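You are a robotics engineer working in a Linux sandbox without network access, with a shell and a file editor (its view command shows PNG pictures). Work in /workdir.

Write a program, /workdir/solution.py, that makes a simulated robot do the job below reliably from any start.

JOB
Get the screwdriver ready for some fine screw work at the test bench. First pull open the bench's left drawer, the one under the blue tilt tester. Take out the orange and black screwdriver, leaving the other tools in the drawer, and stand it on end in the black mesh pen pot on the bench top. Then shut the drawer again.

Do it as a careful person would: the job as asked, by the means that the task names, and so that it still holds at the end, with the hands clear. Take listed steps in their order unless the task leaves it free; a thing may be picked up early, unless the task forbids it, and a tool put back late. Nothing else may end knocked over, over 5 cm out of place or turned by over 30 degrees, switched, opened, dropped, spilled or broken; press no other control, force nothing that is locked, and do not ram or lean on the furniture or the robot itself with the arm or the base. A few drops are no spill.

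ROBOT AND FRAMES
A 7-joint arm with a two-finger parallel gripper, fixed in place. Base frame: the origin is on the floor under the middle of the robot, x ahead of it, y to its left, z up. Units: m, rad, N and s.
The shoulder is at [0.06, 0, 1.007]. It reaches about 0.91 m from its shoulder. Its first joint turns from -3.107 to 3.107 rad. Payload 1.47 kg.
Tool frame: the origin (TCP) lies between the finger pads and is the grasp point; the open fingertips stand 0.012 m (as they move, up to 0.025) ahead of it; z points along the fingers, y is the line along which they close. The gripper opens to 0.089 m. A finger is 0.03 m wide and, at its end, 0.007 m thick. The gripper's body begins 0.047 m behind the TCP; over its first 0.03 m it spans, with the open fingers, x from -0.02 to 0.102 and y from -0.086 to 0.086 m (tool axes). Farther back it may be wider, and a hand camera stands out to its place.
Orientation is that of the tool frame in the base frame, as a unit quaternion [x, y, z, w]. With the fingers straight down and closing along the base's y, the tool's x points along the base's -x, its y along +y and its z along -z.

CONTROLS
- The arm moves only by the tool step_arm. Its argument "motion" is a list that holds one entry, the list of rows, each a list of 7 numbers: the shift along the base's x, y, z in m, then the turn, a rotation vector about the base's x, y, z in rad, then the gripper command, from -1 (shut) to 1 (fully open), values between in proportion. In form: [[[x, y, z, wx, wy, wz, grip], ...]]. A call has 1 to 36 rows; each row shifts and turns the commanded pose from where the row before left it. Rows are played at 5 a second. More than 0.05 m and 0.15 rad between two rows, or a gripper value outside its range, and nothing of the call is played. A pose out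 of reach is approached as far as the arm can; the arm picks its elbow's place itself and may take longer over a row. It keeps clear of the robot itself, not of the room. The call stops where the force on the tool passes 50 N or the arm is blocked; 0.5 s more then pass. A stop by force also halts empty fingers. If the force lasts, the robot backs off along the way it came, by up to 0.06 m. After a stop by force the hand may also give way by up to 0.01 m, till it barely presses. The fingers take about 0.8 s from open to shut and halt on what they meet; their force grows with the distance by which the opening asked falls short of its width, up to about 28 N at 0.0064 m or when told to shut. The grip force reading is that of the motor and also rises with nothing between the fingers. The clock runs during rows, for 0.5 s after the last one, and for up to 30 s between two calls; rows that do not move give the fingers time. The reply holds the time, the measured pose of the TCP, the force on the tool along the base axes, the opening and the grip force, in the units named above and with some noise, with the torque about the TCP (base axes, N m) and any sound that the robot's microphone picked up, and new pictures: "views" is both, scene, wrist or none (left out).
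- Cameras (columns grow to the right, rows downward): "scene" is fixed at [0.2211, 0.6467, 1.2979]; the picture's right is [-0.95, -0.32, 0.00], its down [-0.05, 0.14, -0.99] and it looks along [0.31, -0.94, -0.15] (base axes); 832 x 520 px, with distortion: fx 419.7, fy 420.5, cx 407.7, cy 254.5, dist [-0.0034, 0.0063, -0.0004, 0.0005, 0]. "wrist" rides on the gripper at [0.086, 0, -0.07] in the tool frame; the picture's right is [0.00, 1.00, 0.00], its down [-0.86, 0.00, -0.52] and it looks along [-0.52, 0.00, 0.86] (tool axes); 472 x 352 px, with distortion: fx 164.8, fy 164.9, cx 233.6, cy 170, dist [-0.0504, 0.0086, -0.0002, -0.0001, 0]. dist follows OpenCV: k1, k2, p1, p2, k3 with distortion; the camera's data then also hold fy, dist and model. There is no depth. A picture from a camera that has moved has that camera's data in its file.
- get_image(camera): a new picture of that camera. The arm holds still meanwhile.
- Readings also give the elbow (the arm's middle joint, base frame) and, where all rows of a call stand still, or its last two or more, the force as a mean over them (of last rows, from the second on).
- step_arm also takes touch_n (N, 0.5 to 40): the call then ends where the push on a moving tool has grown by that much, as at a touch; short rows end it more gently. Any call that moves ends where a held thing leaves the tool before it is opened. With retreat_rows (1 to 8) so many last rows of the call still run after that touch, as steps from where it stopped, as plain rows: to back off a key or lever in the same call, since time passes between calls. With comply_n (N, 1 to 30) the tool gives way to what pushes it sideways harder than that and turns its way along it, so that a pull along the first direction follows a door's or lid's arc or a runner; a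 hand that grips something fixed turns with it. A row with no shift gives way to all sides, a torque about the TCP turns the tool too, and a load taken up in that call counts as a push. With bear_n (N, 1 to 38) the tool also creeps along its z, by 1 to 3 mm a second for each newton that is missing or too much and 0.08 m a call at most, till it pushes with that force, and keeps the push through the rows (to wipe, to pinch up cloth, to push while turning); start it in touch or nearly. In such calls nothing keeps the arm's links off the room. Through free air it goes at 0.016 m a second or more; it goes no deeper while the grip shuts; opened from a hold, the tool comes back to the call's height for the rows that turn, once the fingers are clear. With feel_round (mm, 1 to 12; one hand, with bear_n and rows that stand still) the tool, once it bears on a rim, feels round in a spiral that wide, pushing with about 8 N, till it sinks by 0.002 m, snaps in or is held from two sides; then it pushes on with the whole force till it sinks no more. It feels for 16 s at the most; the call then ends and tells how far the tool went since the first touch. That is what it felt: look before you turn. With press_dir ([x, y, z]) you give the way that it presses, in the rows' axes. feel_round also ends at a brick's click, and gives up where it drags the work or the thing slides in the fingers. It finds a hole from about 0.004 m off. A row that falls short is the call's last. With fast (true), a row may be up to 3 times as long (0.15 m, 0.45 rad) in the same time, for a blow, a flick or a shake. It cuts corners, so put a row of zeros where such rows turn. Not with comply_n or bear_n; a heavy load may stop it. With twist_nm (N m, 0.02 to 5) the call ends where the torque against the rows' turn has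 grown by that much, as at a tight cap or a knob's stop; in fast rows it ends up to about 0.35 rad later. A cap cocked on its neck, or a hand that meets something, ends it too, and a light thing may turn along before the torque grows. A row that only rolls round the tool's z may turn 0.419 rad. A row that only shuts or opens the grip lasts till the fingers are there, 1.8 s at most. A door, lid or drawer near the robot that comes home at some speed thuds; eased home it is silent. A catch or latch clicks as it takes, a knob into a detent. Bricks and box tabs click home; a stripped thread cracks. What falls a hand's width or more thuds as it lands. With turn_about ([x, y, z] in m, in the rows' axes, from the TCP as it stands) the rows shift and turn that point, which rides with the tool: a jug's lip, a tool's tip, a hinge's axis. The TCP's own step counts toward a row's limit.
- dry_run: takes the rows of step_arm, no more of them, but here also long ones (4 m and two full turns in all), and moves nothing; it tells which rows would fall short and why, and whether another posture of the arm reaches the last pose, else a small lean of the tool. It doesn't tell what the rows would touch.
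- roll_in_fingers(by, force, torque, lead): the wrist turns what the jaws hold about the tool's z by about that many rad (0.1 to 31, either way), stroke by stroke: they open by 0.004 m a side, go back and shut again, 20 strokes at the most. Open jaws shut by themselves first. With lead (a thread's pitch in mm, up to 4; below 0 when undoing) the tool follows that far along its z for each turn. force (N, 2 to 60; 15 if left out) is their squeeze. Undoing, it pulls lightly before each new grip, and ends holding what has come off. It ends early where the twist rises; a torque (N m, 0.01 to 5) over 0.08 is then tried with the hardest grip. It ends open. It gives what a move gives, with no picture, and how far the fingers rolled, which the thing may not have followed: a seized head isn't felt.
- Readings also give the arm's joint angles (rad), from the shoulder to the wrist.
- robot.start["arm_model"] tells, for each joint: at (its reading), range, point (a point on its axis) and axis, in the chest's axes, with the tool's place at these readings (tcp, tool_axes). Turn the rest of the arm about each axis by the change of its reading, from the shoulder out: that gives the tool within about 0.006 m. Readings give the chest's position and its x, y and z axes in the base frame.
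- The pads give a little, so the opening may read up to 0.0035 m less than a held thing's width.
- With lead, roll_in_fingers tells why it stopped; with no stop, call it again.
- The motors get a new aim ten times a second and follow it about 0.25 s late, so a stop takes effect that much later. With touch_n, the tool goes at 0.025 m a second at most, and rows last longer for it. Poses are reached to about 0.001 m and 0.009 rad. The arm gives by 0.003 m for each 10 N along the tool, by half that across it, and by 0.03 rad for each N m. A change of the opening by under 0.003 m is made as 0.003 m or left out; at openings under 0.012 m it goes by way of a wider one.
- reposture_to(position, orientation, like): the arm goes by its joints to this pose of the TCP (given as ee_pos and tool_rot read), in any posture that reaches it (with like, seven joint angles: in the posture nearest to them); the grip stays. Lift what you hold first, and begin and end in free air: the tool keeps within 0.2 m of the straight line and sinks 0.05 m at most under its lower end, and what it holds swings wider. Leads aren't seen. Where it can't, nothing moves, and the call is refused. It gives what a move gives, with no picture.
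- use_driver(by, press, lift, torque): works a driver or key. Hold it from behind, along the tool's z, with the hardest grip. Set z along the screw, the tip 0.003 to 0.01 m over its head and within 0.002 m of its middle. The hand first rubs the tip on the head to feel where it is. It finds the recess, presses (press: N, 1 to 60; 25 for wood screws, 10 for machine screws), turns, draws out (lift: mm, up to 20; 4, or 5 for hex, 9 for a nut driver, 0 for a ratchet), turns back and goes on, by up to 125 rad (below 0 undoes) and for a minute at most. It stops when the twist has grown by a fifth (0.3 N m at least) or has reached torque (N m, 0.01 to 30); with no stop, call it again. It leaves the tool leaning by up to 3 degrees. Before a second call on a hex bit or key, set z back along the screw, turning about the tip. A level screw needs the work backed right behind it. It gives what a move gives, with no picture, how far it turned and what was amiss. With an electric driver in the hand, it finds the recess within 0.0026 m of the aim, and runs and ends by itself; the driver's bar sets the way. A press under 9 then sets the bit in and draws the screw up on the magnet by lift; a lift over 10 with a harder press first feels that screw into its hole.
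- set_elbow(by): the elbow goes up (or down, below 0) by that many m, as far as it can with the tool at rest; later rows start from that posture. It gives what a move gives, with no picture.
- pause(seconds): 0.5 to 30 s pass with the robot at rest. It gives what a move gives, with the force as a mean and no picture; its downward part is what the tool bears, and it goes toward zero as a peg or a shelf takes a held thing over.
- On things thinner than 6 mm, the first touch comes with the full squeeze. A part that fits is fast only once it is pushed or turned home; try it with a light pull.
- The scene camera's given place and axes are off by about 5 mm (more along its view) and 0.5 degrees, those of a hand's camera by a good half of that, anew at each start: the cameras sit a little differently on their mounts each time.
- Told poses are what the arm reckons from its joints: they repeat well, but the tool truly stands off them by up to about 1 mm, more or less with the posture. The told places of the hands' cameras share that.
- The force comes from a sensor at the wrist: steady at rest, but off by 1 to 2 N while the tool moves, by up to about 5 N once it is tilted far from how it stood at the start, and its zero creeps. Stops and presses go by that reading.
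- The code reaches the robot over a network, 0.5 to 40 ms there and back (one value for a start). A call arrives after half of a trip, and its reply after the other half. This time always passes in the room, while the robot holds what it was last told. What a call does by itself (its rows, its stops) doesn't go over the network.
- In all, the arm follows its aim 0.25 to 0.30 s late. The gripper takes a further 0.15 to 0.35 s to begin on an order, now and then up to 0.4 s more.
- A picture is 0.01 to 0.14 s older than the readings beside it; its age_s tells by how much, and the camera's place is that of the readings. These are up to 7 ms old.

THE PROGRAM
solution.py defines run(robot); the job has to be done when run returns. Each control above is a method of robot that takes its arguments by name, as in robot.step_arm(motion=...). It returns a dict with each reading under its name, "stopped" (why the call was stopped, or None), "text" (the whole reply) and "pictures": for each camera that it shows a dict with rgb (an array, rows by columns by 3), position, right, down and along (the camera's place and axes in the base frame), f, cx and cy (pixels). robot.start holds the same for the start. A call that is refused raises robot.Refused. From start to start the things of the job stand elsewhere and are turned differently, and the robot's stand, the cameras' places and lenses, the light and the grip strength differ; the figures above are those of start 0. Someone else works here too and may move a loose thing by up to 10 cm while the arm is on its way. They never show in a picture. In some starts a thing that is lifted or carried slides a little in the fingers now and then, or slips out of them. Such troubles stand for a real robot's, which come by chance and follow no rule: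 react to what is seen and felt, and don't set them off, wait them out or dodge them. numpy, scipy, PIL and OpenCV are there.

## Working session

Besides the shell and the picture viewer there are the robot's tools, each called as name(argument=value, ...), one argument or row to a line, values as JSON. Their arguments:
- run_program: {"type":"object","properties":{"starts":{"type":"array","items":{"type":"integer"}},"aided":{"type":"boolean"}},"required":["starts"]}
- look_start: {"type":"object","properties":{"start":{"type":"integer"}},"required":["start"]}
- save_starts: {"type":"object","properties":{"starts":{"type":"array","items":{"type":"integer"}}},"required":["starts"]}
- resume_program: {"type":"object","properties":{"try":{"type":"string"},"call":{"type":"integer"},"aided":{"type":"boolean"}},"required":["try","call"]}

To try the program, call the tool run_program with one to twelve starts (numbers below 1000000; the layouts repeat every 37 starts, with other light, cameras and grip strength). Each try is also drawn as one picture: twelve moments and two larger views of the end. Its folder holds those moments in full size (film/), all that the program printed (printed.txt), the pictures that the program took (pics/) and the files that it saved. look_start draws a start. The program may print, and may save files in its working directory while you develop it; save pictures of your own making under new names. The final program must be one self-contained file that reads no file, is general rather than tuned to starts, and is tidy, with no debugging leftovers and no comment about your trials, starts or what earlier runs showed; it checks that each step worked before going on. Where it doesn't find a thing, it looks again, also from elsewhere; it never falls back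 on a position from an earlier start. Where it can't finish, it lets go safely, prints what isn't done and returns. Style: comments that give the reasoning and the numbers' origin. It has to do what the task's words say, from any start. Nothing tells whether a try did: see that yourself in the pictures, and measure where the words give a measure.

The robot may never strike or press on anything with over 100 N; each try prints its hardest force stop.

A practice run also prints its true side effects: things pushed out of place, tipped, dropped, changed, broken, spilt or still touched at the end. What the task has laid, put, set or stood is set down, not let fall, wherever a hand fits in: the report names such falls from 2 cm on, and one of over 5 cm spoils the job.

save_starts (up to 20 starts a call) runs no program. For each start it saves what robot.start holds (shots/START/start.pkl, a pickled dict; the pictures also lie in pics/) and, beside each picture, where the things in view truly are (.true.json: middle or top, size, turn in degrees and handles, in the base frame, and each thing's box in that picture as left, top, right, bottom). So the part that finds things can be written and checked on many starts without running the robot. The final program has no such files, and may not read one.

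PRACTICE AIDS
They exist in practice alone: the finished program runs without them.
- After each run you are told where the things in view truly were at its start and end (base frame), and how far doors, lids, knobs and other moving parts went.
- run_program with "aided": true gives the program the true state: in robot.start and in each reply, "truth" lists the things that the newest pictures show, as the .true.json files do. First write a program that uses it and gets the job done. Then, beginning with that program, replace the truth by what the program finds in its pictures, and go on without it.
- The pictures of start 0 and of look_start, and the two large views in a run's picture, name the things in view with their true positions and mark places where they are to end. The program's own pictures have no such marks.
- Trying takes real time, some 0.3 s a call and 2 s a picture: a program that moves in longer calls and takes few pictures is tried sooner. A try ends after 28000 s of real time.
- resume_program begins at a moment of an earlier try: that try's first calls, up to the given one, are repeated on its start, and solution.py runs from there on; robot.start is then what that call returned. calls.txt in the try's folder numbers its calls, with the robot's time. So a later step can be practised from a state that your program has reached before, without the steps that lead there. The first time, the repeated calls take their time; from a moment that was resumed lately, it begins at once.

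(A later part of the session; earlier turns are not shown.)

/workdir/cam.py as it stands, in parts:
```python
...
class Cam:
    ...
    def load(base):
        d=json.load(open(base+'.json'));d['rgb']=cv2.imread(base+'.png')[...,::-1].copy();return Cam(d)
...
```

```bash
cd /workdir && cat > rounds.py <<'E'
import glob
for d in sorted(glob.glob('runs/02[234]_*')):
    C=[(float(l.split()[1]),l.split()[3]) for l in open(d+'/calls.txt')]
    D=[0]+[round(b[0]-a[0],1) for a,b in zip(C,C[1:])]; out=[]
    for i in range(35,len(C)-8):
        if all(C[k][1]=='step_arm' for k in range(i-1,i+4)) and .85<D[i]<1.15 and 2.6<D[i+1]<3.6 and .85<D[i+2]<1.15:
            k=i+3; seq=[]
            while k<len(C) and C[k][1]=='step_arm' and len(seq)<8: seq.append(D[k]); k+=1
            out.append(' '.join(map(str,seq)))
    if len(C)>104 or len(out)!=1: print(d[9:],len(C),' | '.join(out))
E
python rounds.py
```

```text
start50 137 3.9 1.8 1.5 1.8 1.7 1.9 | 4.2 1.8 1.3 1.6 1.5 1.9 | 4.2 1.5 2.0 0.9 8.7 0.9 4.7 1.0
start51 140 4.2 1.8 1.5 1.6 1.7 2.2 | 1.6 1.3 1.8 | 4.3 1.7 2.0 0.9 5.1 1.0 5.1 0.9
start53 142 4.4 1.5 2.2 2.2 1.6 1.7 2.0 | 4.2 1.8 2.6 2.1 1.6 1.9 1.8 | 4.2 1.8 1.9 1.0 6.8 1.0 4.8 0.9
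start55 96 
start58 187 4.3 1.5 3.4 2.2 1.6 1.8 1.8 | 1.6 1.6 2.0 | 4.0 1.6 1.6 1.7 1.4 2.0 | 4.3 0.8 1.6 2.2 2.2 1.6 1.8 2.2 | 4.2 1.8 2.0 1.0 5.7 1.0 4.9 1.0
start61 121 4.3 1.8 2.7 2.2 1.6 1.7 2.0 | 4.0 1.8 2.7 1.0 5.3 1.0 4.6 1.0
start63 124 3.9 1.8 2.6 2.2 1.5 1.7 1.9 | 4.0 1.5 2.2 0.9
start70 113 4.0 1.7 1.5 1.6 1.5 1.9 | 4.2 1.7 1.9 1.0 5.6 0.9 4.5 0.9
start740001 120 4.2 1.7 2.8 2.2 1.6 1.7 2.0 | 4.2 1.5 2.0 0.9 4.8 0.9 4.5 1.0
start740004 143 4.0 1.8 2.3 2.2 1.5 1.8 1.7 | 4.1 1.8 1.4 1.6 1.5 2.1 | 4.2 1.5 2.1 0.9 7.5 0.9 4.6 0.9
start740006 139 4.6 0.7 1.6 1.8 2.2 1.3 1.8 2.0 | 1.7 1.6 2.1 | 4.0 1.8 1.9 1.0 4.6 1.0 4.7 0.9
start740007 132 4.0 1.8 2.9 2.2 1.6 1.7 1.9 | 1.6 1.3 2.2 | 4.2 1.5 2.0 0.9 4.5 1.0 4.4 0.9
start740009 120 4.2 1.8 2.3 2.4 1.5 1.8 2.0 | 4.2 1.6 2.0 1.0 7.6 1.0 4.6 1.0
```

```bash
cd /workdir && cat > t37.py <<'E'
import glob,json,cv2,numpy as np
rows=[]
for name,which in (('022_start51',1),('022_start58',1),('024_start740006',1),('024_start740007',1)):
    d='runs/'+name; P={int(f.split('/')[-1][:3]):json.load(open(f)) for f in glob.glob(d+'/pics/*_wrist.json')}; K=sorted(P)
    A=[i for i in range(6,len(K)-1) if K[i+1]-K[i]==2 and abs(np.linalg.norm(np.subtract(P[K[i]]['position'],P[K[i+1]]['position']))-.06)<.012]
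    i=A[which]; rows.append(np.hstack([cv2.resize(cv2.imread(f'{d}/pics/{K[j]:03d}_wrist.png'),None,fx=.7,fy=.7) for j in (i-3,i,i+1,i+2)]))
cv2.imwrite('v/m.png',np.clip(np.vstack(rows)*1.3,0,255).astype(np.uint8))
E
python t37.py
```

```text
Traceback (most recent call last):
  File "/workdir/t37.py", line 6, in <module>
    i=A[which]; rows.append(np.hstack([cv2.resize(cv2.imread(f'{d}/pics/{K[j]:03d}_wrist.png'),None,fx=.7,fy=.7) for j in (i-3,i,i+1,i+2)]))
      ~^^^^^^^
IndexError: list index out of range
```

View /workdir/v/m.png

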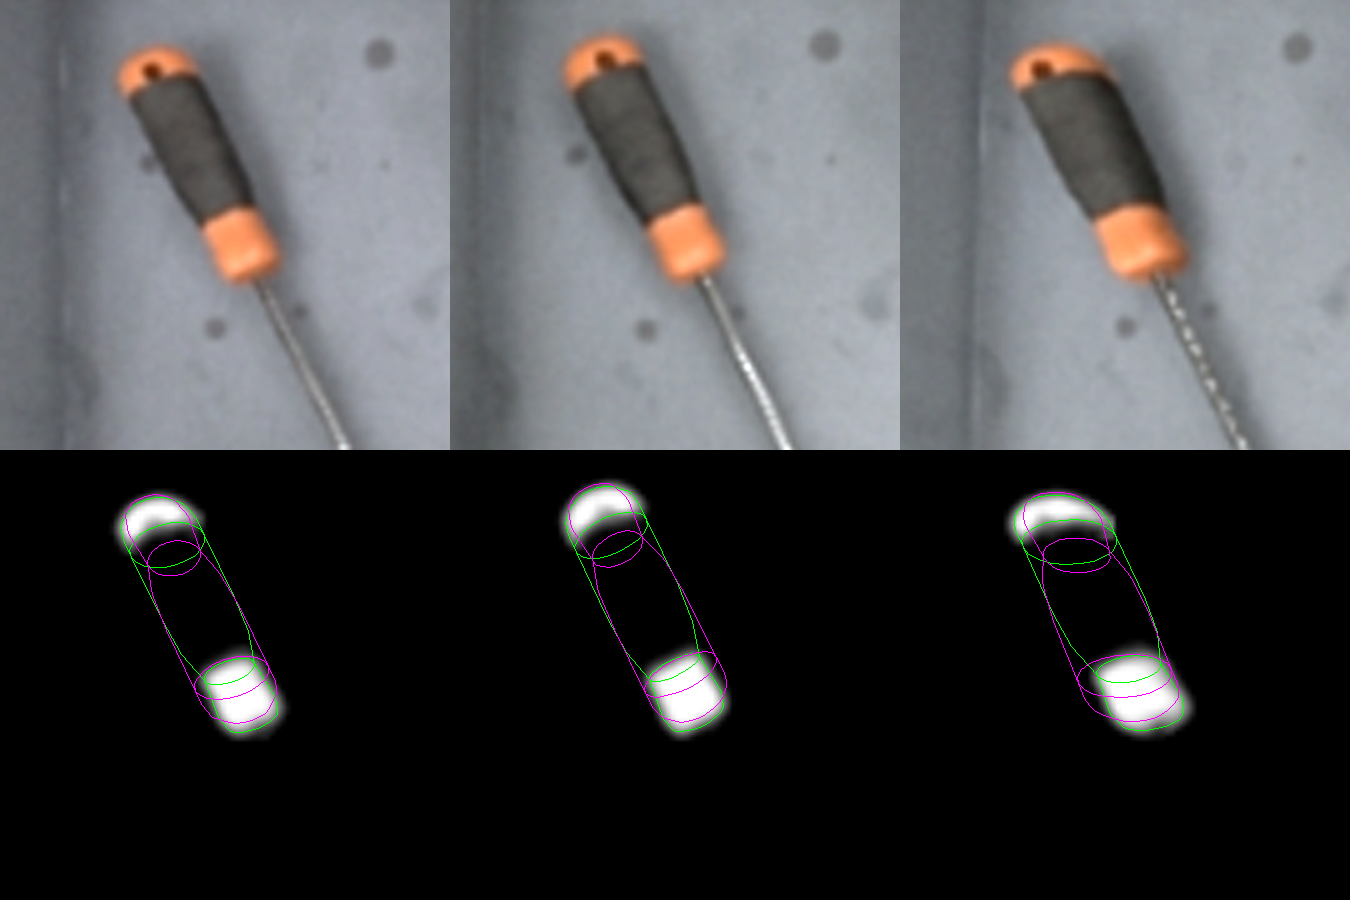

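```bash
cd /workdir && cmp solution.py old/final_v1.py && echo same && wc -l solution.py && python -c "import ast;ast.parse(open('solution.py').read());print('parses')" && grep -n -i -E "truth|DEV|open\(|imwrite|pickle|start [0-9]" solution.py; ls; cat t37.py; cat rounds.py
```

```text
same
1369 solution.py
parses
__pycache__
base.py
cam.py
dev.py
finds.py
kin.py
lab.py
mk_aided.sh
mk_dev.sh
mk_final.py
mont.py
old
pics
plan_test.py
recmont.py
rounds.py
runs
shots
solution.py
src
start0
sumlog.sh
t1.py
t10.py
t11.py
t12.py
t13.py
t14.py
t15.py
t16.py
t17.py
t18.py
t19.py
t2.py
t20.py
t21.py
t22.py
t23.py
t24.py
t25.py
t26.py
t27.py
t28.py
t29.py
t3.py
t30.py
t31.py
t32.py
t33.py
t34.py
t35.py
t36.py
t37.py
t4.py
t5.py
t6.py
t7.py
t8.py
t9.py
tab.py
v
import glob,json,cv2,numpy as np
rows=[]
for name,which in (('022_start51',1),('022_start58',1),('024_start740006',1),('024_start740007',1)):
    d='runs/'+name; P={int(f.split('/')[-1][:3]):json.load(open(f)) for f in glob.glob(d+'/pics/*_wrist.json')}; K=sorted(P)
    A=[i for i in range(6,len(K)-1) if K[i+1]-K[i]==2 and abs(np.linalg.norm(np.subtract(P[K[i]]['position'],P[K[i+1]]['position']))-.06)<.012]
    i=A[which]; rows.append(np.hstack([cv2.resize(cv2.imread(f'{d}/pics/{K[j]:03d}_wrist.png'),None,fx=.7,fy=.7) for j in (i-3,i,i+1,i+2)]))
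cv2.imwrite('v/m.png',np.clip(np.vstack(rows)*1.3,0,255).astype(np.uint8))
import glob
for d in sorted(glob.glob('runs/02[234]_*')):
    C=[(float(l.split()[1]),l.split()[3]) for l in open(d+'/calls.txt')]
    D=[0]+[round(b[0]-a[0],1) for a,b in zip(C,C[1:])]; out=[]
    for i in range(35,len(C)-8):
        if all(C[k][1]=='step_arm' for k in range(i-1,i+4)) and .85<D[i]<1.15 and 2.6<D[i+1]<3.6 and .85<D[i+2]<1.15:
            k=i+3; seq=[]
            while k<len(C) and C[k][1]=='step_arm' and len(seq)<8: seq.append(D[k]); k+=1
            out.append(' '.join(map(str,seq)))
    if len(C)>104 or len(out)!=1: print(d[9:],len(C),' | '.join(out))
```

```bash
cd /workdir && ls -d */ && ls runs 2>/dev/null | tail -8; find . -maxdepth 3 -name calls.txt | sort | tail -40
```

```text
__pycache__/
old/
pics/
runs/
shots/
src/
start0/
v/
024_start740005
024_start740006
024_start740007
024_start740008
024_start740009
024_start740010
024_start740011
024_start740012
./runs/021_start46/calls.txt
./runs/021_start47/calls.txt
./runs/021_start48/calls.txt
./runs/021_start49/calls.txt
./runs/022_start50/calls.txt
./runs/022_start51/calls.txt
./runs/022_start52/calls.txt
./runs/022_start53/calls.txt
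./runs/022_start54/calls.txt
./runs/022_start55/calls.txt
./runs/022_start56/calls.txt
./runs/022_start57/calls.txt
./runs/022_start58/calls.txt
./runs/022_start59/calls.txt
./runs/022_start60/calls.txt
./runs/022_start61/calls.txt
./runs/023_start62/calls.txt
./runs/023_start63/calls.txt
./runs/023_start64/calls.txt
./runs/023_start65/calls.txt
./runs/023_start66/calls.txt
./runs/023_start67/calls.txt
./runs/023_start68/calls.txt
./runs/023_start69/calls.txt
./runs/023_start70/calls.txt
./runs/023_start71/calls.txt
./runs/023_start72/calls.txt
./runs/023_start73/calls.txt
./runs/024_start740001/calls.txt
./runs/024_start740002/calls.txt
./runs/024_start740003/calls.txt
./runs/024_start740004/calls.txt
./runs/024_start740005/calls.txt
./runs/024_start740006/calls.txt
./runs/024_start740007/calls.txt
./runs/024_start740008/calls.txt
./runs/024_start740009/calls.txt
./runs/024_start740010/calls.txt
./runs/024_start740011/calls.txt
./runs/024_start740012/calls.txt
```

```bash
cd /workdir && python rounds.py; for n in 022_start50 022_start51 022_start58 023_start70 024_start740004 024_start740006 024_start740007; do echo $n; ls runs/$n/pics/*.png | sed 's/.*\///; s/.png//' | tr '\n' ' '; echo; done; ls runs/022_start51; cat runs/02[234]_*/printed.txt | head
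cat > t38.py <<'E'
import glob,cv2,numpy as np,sys
name=sys.argv[1]; lo,hi=int(sys.argv[2]),int(sys.argv[3])
F=[f for f in sorted(glob.glob(f'runs/{name}/pics/*_wrist.png')) if lo<=int(f.split('/')[-1][:3])<=hi]
T=[]
for f in F:
    im=cv2.resize(cv2.imread(f),None,fx=.7,fy=.7); im=np.clip(im*1.25,0,255).astype(np.uint8)
    cv2.putText(im,f.split('/')[-1][:3],(4,18),0,.6,(0,255,255),2); T.append(im)
while len(T)%5: T.append(np.zeros_like(T[0]))
cv2.imwrite(f'v/chk_{name}.png',np.vstack([np.hstack(T[i:i+5]) for i in range(0,len(T),5)])); print(len(F))
E
python t38.py 022_start51 0 999; python t38.py 024_start740006 0 999
```

```text
start50 137 3.9 1.8 1.5 1.8 1.7 1.9 | 4.2 1.8 1.3 1.6 1.5 1.9 | 4.2 1.5 2.0 0.9 8.7 0.9 4.7 1.0
start51 140 4.2 1.8 1.5 1.6 1.7 2.2 | 1.6 1.3 1.8 | 4.3 1.7 2.0 0.9 5.1 1.0 5.1 0.9
start53 142 4.4 1.5 2.2 2.2 1.6 1.7 2.0 | 4.2 1.8 2.6 2.1 1.6 1.9 1.8 | 4.2 1.8 1.9 1.0 6.8 1.0 4.8 0.9
start55 96 
start58 187 4.3 1.5 3.4 2.2 1.6 1.8 1.8 | 1.6 1.6 2.0 | 4.0 1.6 1.6 1.7 1.4 2.0 | 4.3 0.8 1.6 2.2 2.2 1.6 1.8 2.2 | 4.2 1.8 2.0 1.0 5.7 1.0 4.9 1.0
start61 121 4.3 1.8 2.7 2.2 1.6 1.7 2.0 | 4.0 1.8 2.7 1.0 5.3 1.0 4.6 1.0
start63 124 3.9 1.8 2.6 2.2 1.5 1.7 1.9 | 4.0 1.5 2.2 0.9
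start70 113 4.0 1.7 1.5 1.6 1.5 1.9 | 4.2 1.7 1.9 1.0 5.6 0.9 4.5 0.9
start740001 120 4.2 1.7 2.8 2.2 1.6 1.7 2.0 | 4.2 1.5 2.0 0.9 4.8 0.9 4.5 1.0
start740004 143 4.0 1.8 2.3 2.2 1.5 1.8 1.7 | 4.1 1.8 1.4 1.6 1.5 2.1 | 4.2 1.5 2.1 0.9 7.5 0.9 4.6 0.9
start740006 139 4.6 0.7 1.6 1.8 2.2 1.3 1.8 2.0 | 1.7 1.6 2.1 | 4.0 1.8 1.9 1.0 4.6 1.0 4.7 0.9
start740007 132 4.0 1.8 2.9 2.2 1.6 1.7 1.9 | 1.6 1.3 2.2 | 4.2 1.5 2.0 0.9 4.5 1.0 4.4 0.9
start740009 120 4.2 1.8 2.3 2.4 1.5 1.8 2.0 | 4.2 1.6 2.0 1.0 7.6 1.0 4.6 1.0
022_start50
000_scene 000_wrist 007_wrist 011_wrist 013_wrist 016_wrist 018_wrist 047_wrist 049_wrist 053_wrist 064_wrist 066_wrist 076_wrist 078_wrist 081_wrist 088_wrist 091_wrist 100_wrist 103_wrist 105_wrist 112_wrist 114_wrist 119_wrist 122_wrist 124_wrist 128_wrist 138_wrist 140_wrist 168_wrist 
022_start51
000_scene 000_wrist 006_wrist 010_wrist 013_wrist 017_wrist 020_wrist 050_wrist 053_wrist 057_wrist 068_wrist 070_wrist 081_wrist 084_wrist 087_wrist 096_wrist 099_wrist 106_wrist 108_wrist 110_wrist 118_wrist 120_wrist 125_wrist 127_wrist 130_wrist 133_wrist 143_wrist 146_wrist 173_wrist 
022_start58
000_scene 000_wrist 003_wrist 008_wrist 012_wrist 015_wrist 017_wrist 053_wrist 055_wrist 059_wrist 069_wrist 072_wrist 086_wrist 088_wrist 091_wrist 099_wrist 102_wrist 110_wrist 112_wrist 114_wrist 123_wrist 125_wrist 134_wrist 137_wrist 139_wrist 147_wrist 149_wrist 161_wrist 163_wrist 165_wrist 174_wrist 176_wrist 181_wrist 183_wrist 186_wrist 189_wrist 198_wrist 200_wrist 225_wrist 
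023_start70
000_scene 000_wrist 006_wrist 010_wrist 012_wrist 015_wrist 017_wrist 046_wrist 049_wrist 051_wrist 061_wrist 063_wrist 074_wrist 077_wrist 079_wrist 087_wrist 089_wrist 094_wrist 097_wrist 099_wrist 103_wrist 113_wrist 115_wrist 141_wrist 
024_start740004
000_scene 000_wrist 003_wrist 008_wrist 012_wrist 014_wrist 017_wrist 052_wrist 054_wrist 058_wrist 068_wrist 071_wrist 084_wrist 086_wrist 088_wrist 096_wrist 098_wrist 108_wrist 110_wrist 113_wrist 120_wrist 122_wrist 127_wrist 130_wrist 132_wrist 136_wrist 145_wrist 147_wrist 176_wrist 
024_start740006
000_scene 000_wrist 003_wrist 008_wrist 012_wrist 014_wrist 017_wrist 052_wrist 054_wrist 057_wrist 066_wrist 068_wrist 082_wrist 085_wrist 087_wrist 096_wrist 099_wrist 106_wrist 108_wrist 112_wrist 119_wrist 121_wrist 126_wrist 128_wrist 131_wrist 135_wrist 144_wrist 146_wrist 171_wrist 
024_start740007
000_scene 000_wrist 003_wrist 007_wrist 012_wrist 015_wrist 017_wrist 046_wrist 049_wrist 051_wrist 060_wrist 063_wrist 076_wrist 078_wrist 080_wrist 088_wrist 090_wrist 097_wrist 100_wrist 102_wrist 109_wrist 112_wrist 117_wrist 119_wrist 122_wrist 125_wrist 134_wrist 137_wrist 163_wrist 
calls.txt
film
film.png
pics
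printed.txt
solution.py
28
28
```

View /workdir/v/chk_022_start51.png

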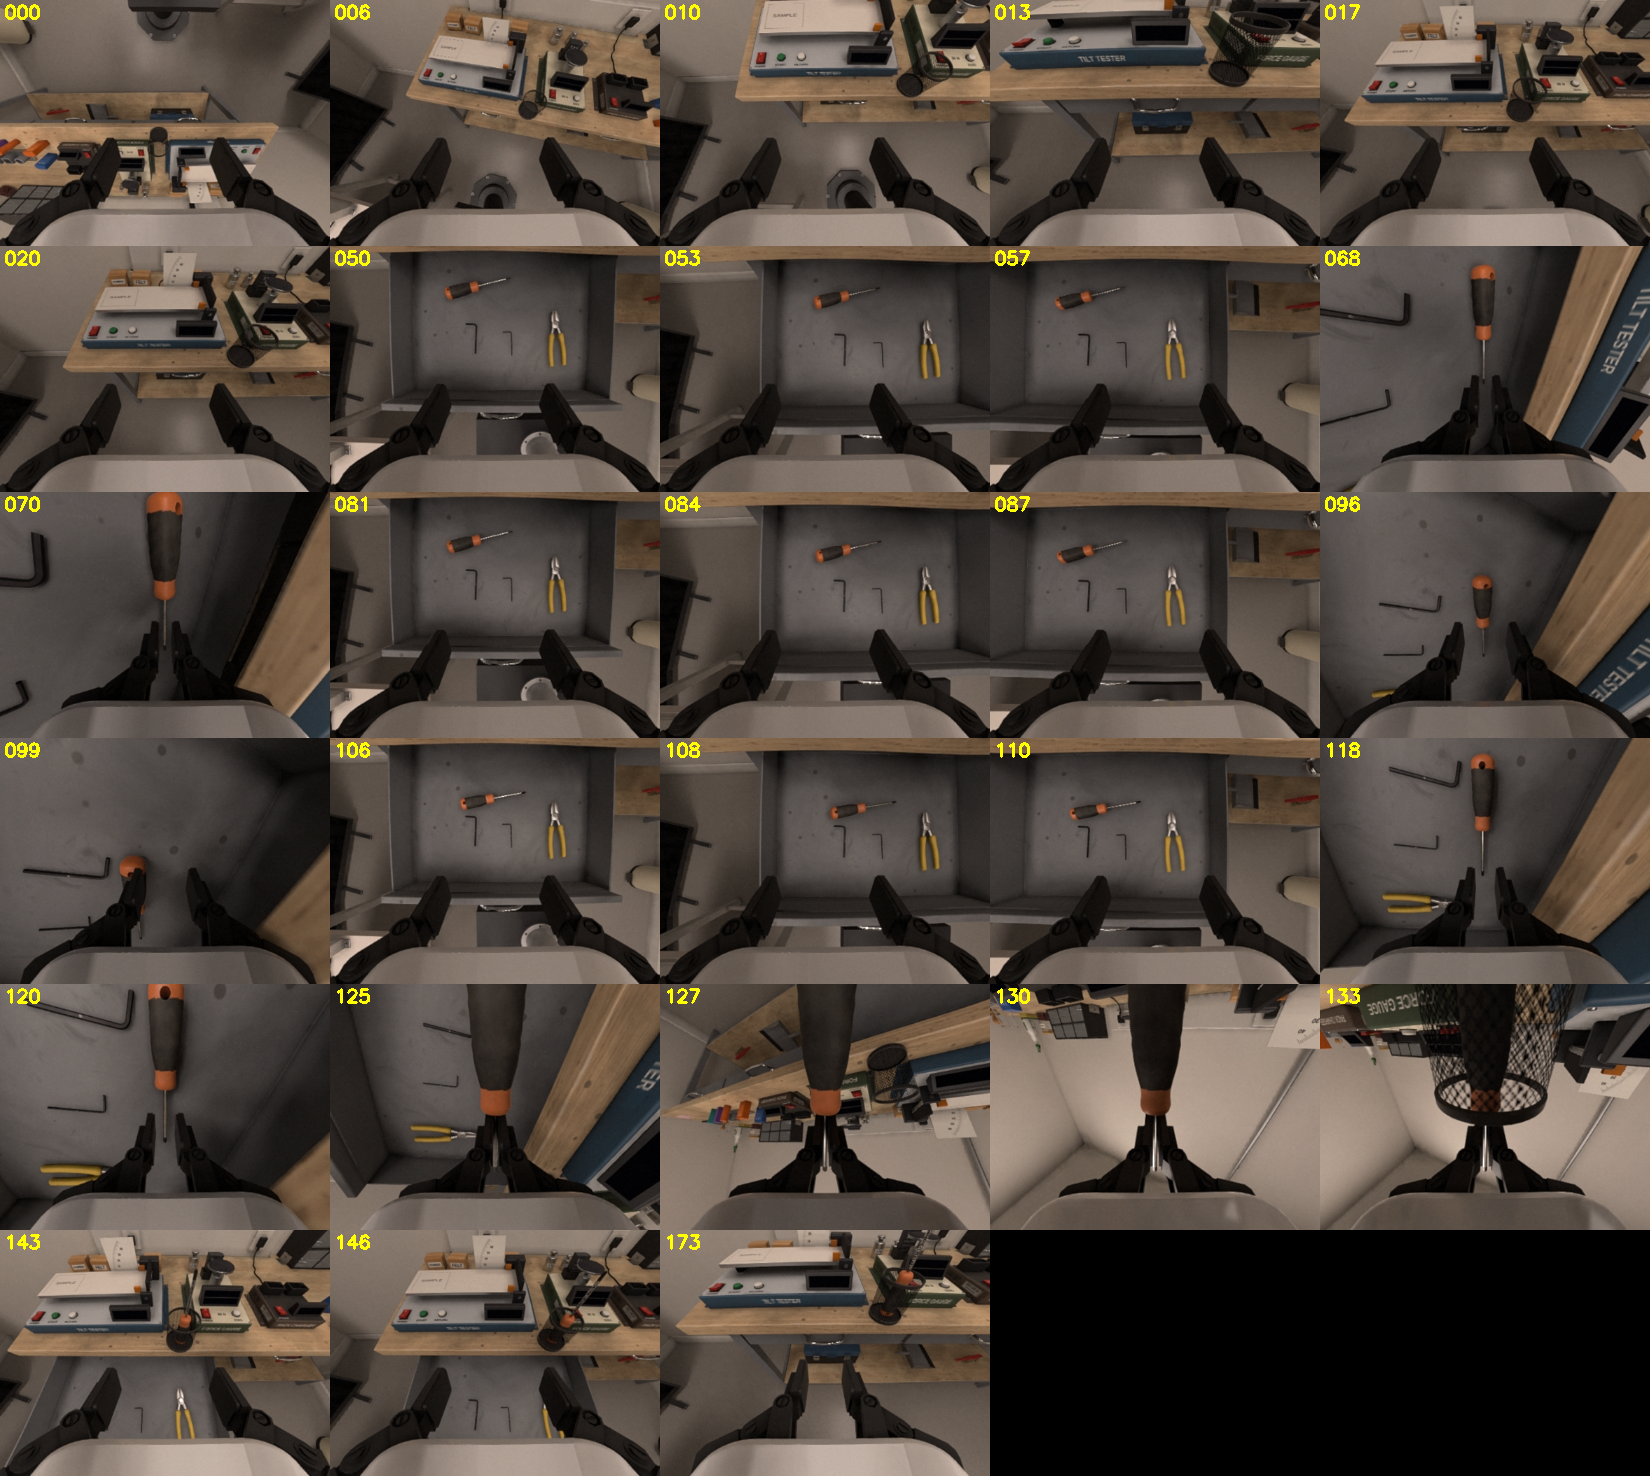

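View /workdir/v/chk_024_start740006.png

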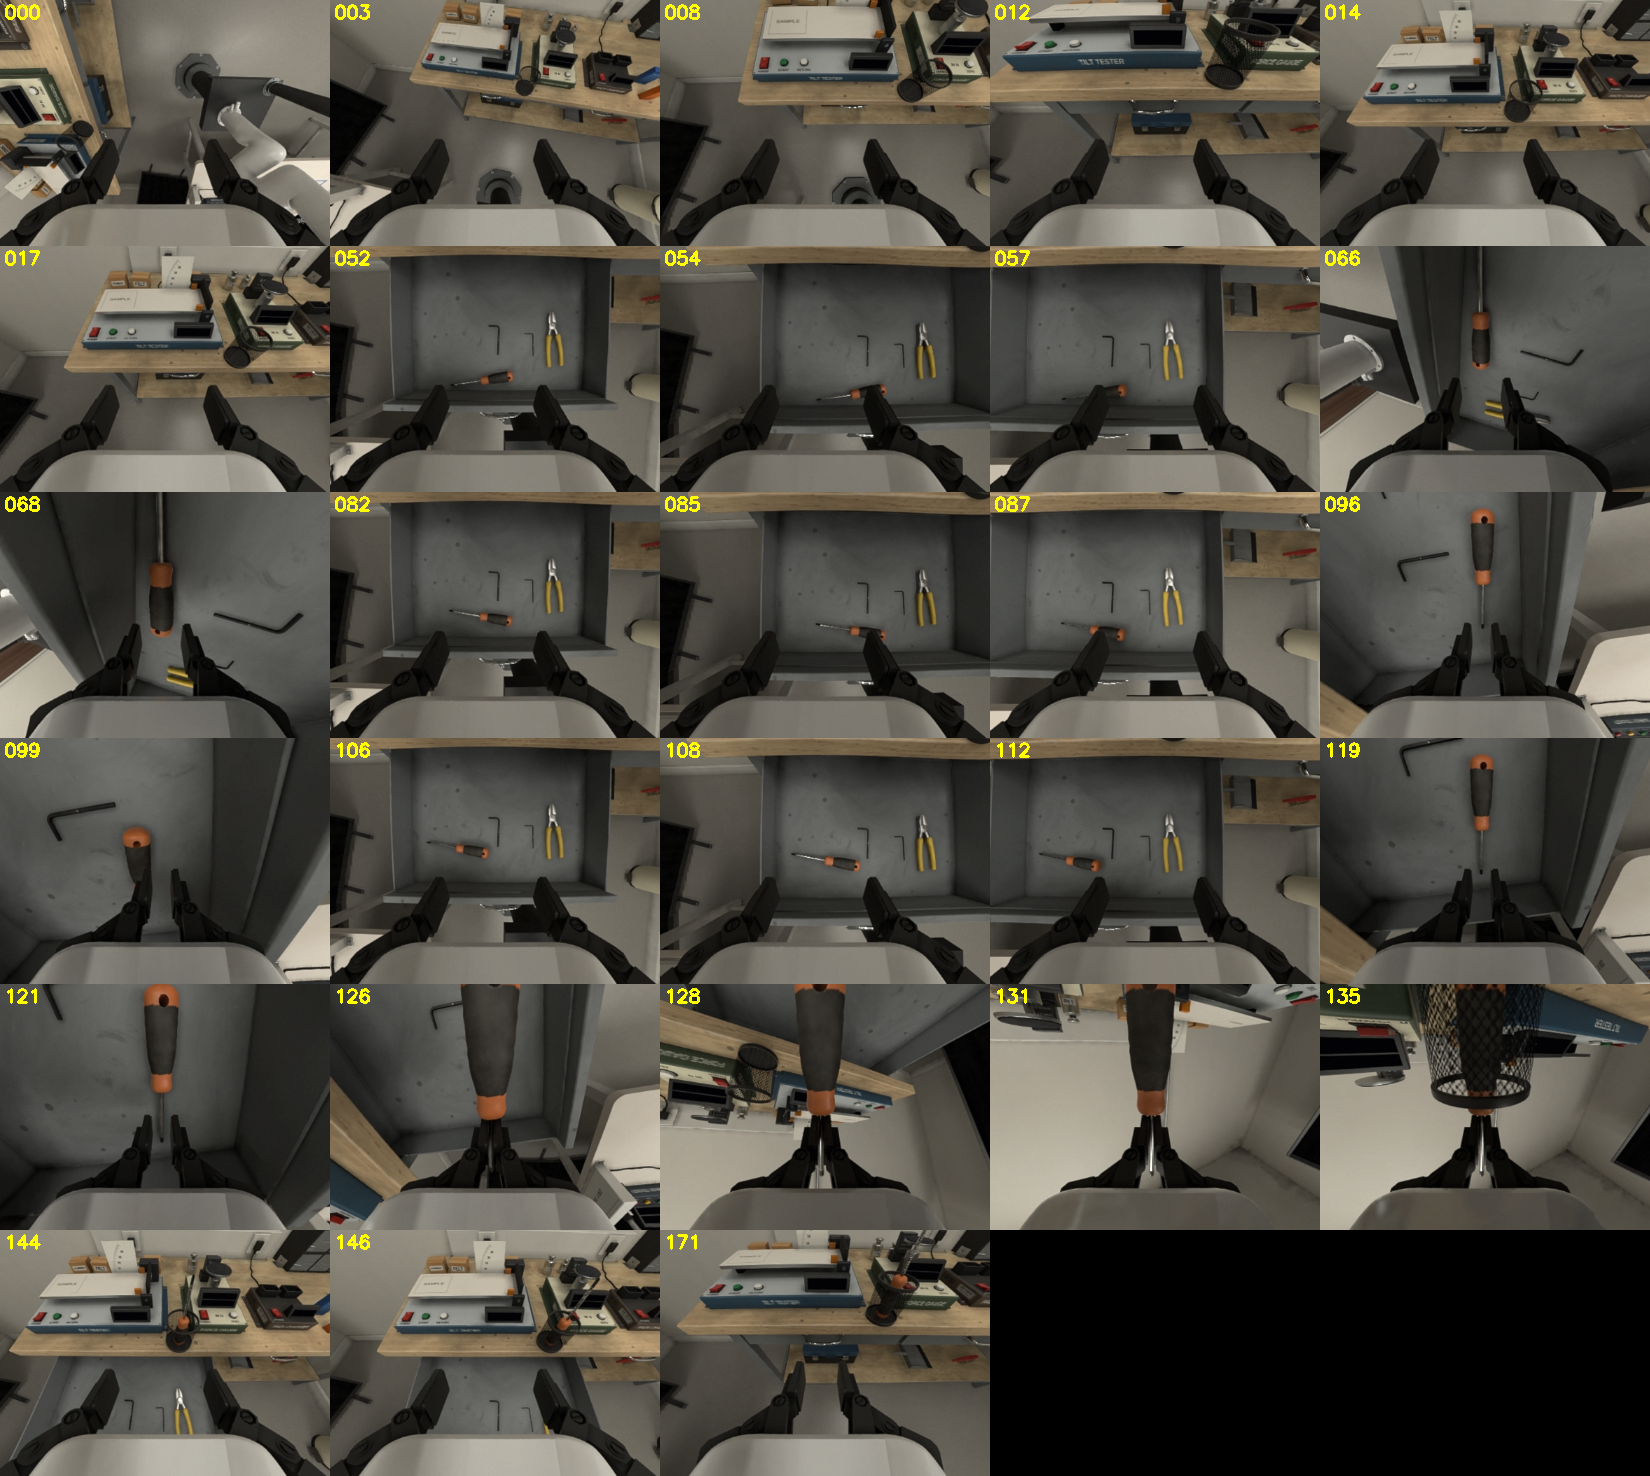

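```bash
cd /workdir && python t38.py 022_start58 50 186; python t38.py 024_start740007 45 120; python t38.py 022_start50 45 122;python t38.py 023_start70 45 100; python t38.py 024_start740004 50 130; python - <<'E'
import cv2,numpy as np
cv2.imwrite('v/chk_a.png',np.vstack([cv2.imread(f'v/chk_{n}.png') for n in ('024_start740007','023_start70')]))
cv2.imwrite('v/chk_b.png',np.vstack([cv2.imread(f'v/chk_{n}.png') for n in ('022_start50','024_start740004')]))
E
grep -n "def " solution.py | tail -40; sed -n 66,82p runs/022_start51/calls.txt | cut -c1-200
```

```text
28
17
17
13
17
843:def carried_by(pose, grip):
848:def driver_spheres(butt, d, count=8):
853:def tool_gap(centres, radii, tools):
866:def grasps(bench, driver, spots, sides, pitches, rolls, least_overlap):
892:def carrying_grasps(bench, driver):
898:def shifting_grasps(bench, driver):
904:def dragging_grasps(bench, driver):
910:def landings(bench, driver):
931:def shifts(bench, driver, grasp, places):
947:def way_out(at, driver):
958:def standing(grip, pot, heading, height, tilt=0):
967:def way_in(grip, pot, heading):
973:def carries(bench, start, grip, body, side=1):
1001:    def __init__(self, robot):
1007:    def go(self, options, purpose, **more):
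1014:    def view(self, x, y, z, pitch):
1020:    def pinch(self, thickness, what):
1026:    def back_off(self, opening, by):
1034:    def find_bench(self):
1051:    def measure_bench(self):
1061:    def find_pot(self):
1074:    def slide_by_handle(self, goal):
1096:    def slide_by_panel(self, goal):
1119:    def slide_drawer(self, goal):
1138:    def find_screwdriver(self):
1152:    def approach(self, driver, grasp):
1170:    def take(self, driver, grasp):
1179:    def hold(self, grip):
1183:    def carry(self, *poses, **options):
1192:    def look_in_hand(self):
1201:    def drag(self, driver):
1215:    def shift(self, driver):
1237:    def pick(self, driver):
1260:    def sight_pot(self):
1277:    def put_in_pot(self):
1299:    def leave_pot(self):
1304:    def free_hand(self):
1318:    def stands_in_pot(self):
1324:    def stand_screwdriver(self):
1351:def run(robot):
66 130.5 s reposture_to
67 131.9 s reposture_to
68 132.8 s step_arm
69 136.1 s step_arm
70 140.4 s step_arm
71 143.5 s reposture_to
72 145.1 s reposture_to
73 146.8 s step_arm
74 147.6 s step_arm
75 148.5 s step_arm
76 151.5 s step_arm
77 152.5 s step_arm
78 154.1 s step_arm
79 155.4 s step_arm
80 157.2 s step_arm
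81 159.2 s reposture_to
82 161.0 s reposture_to
```

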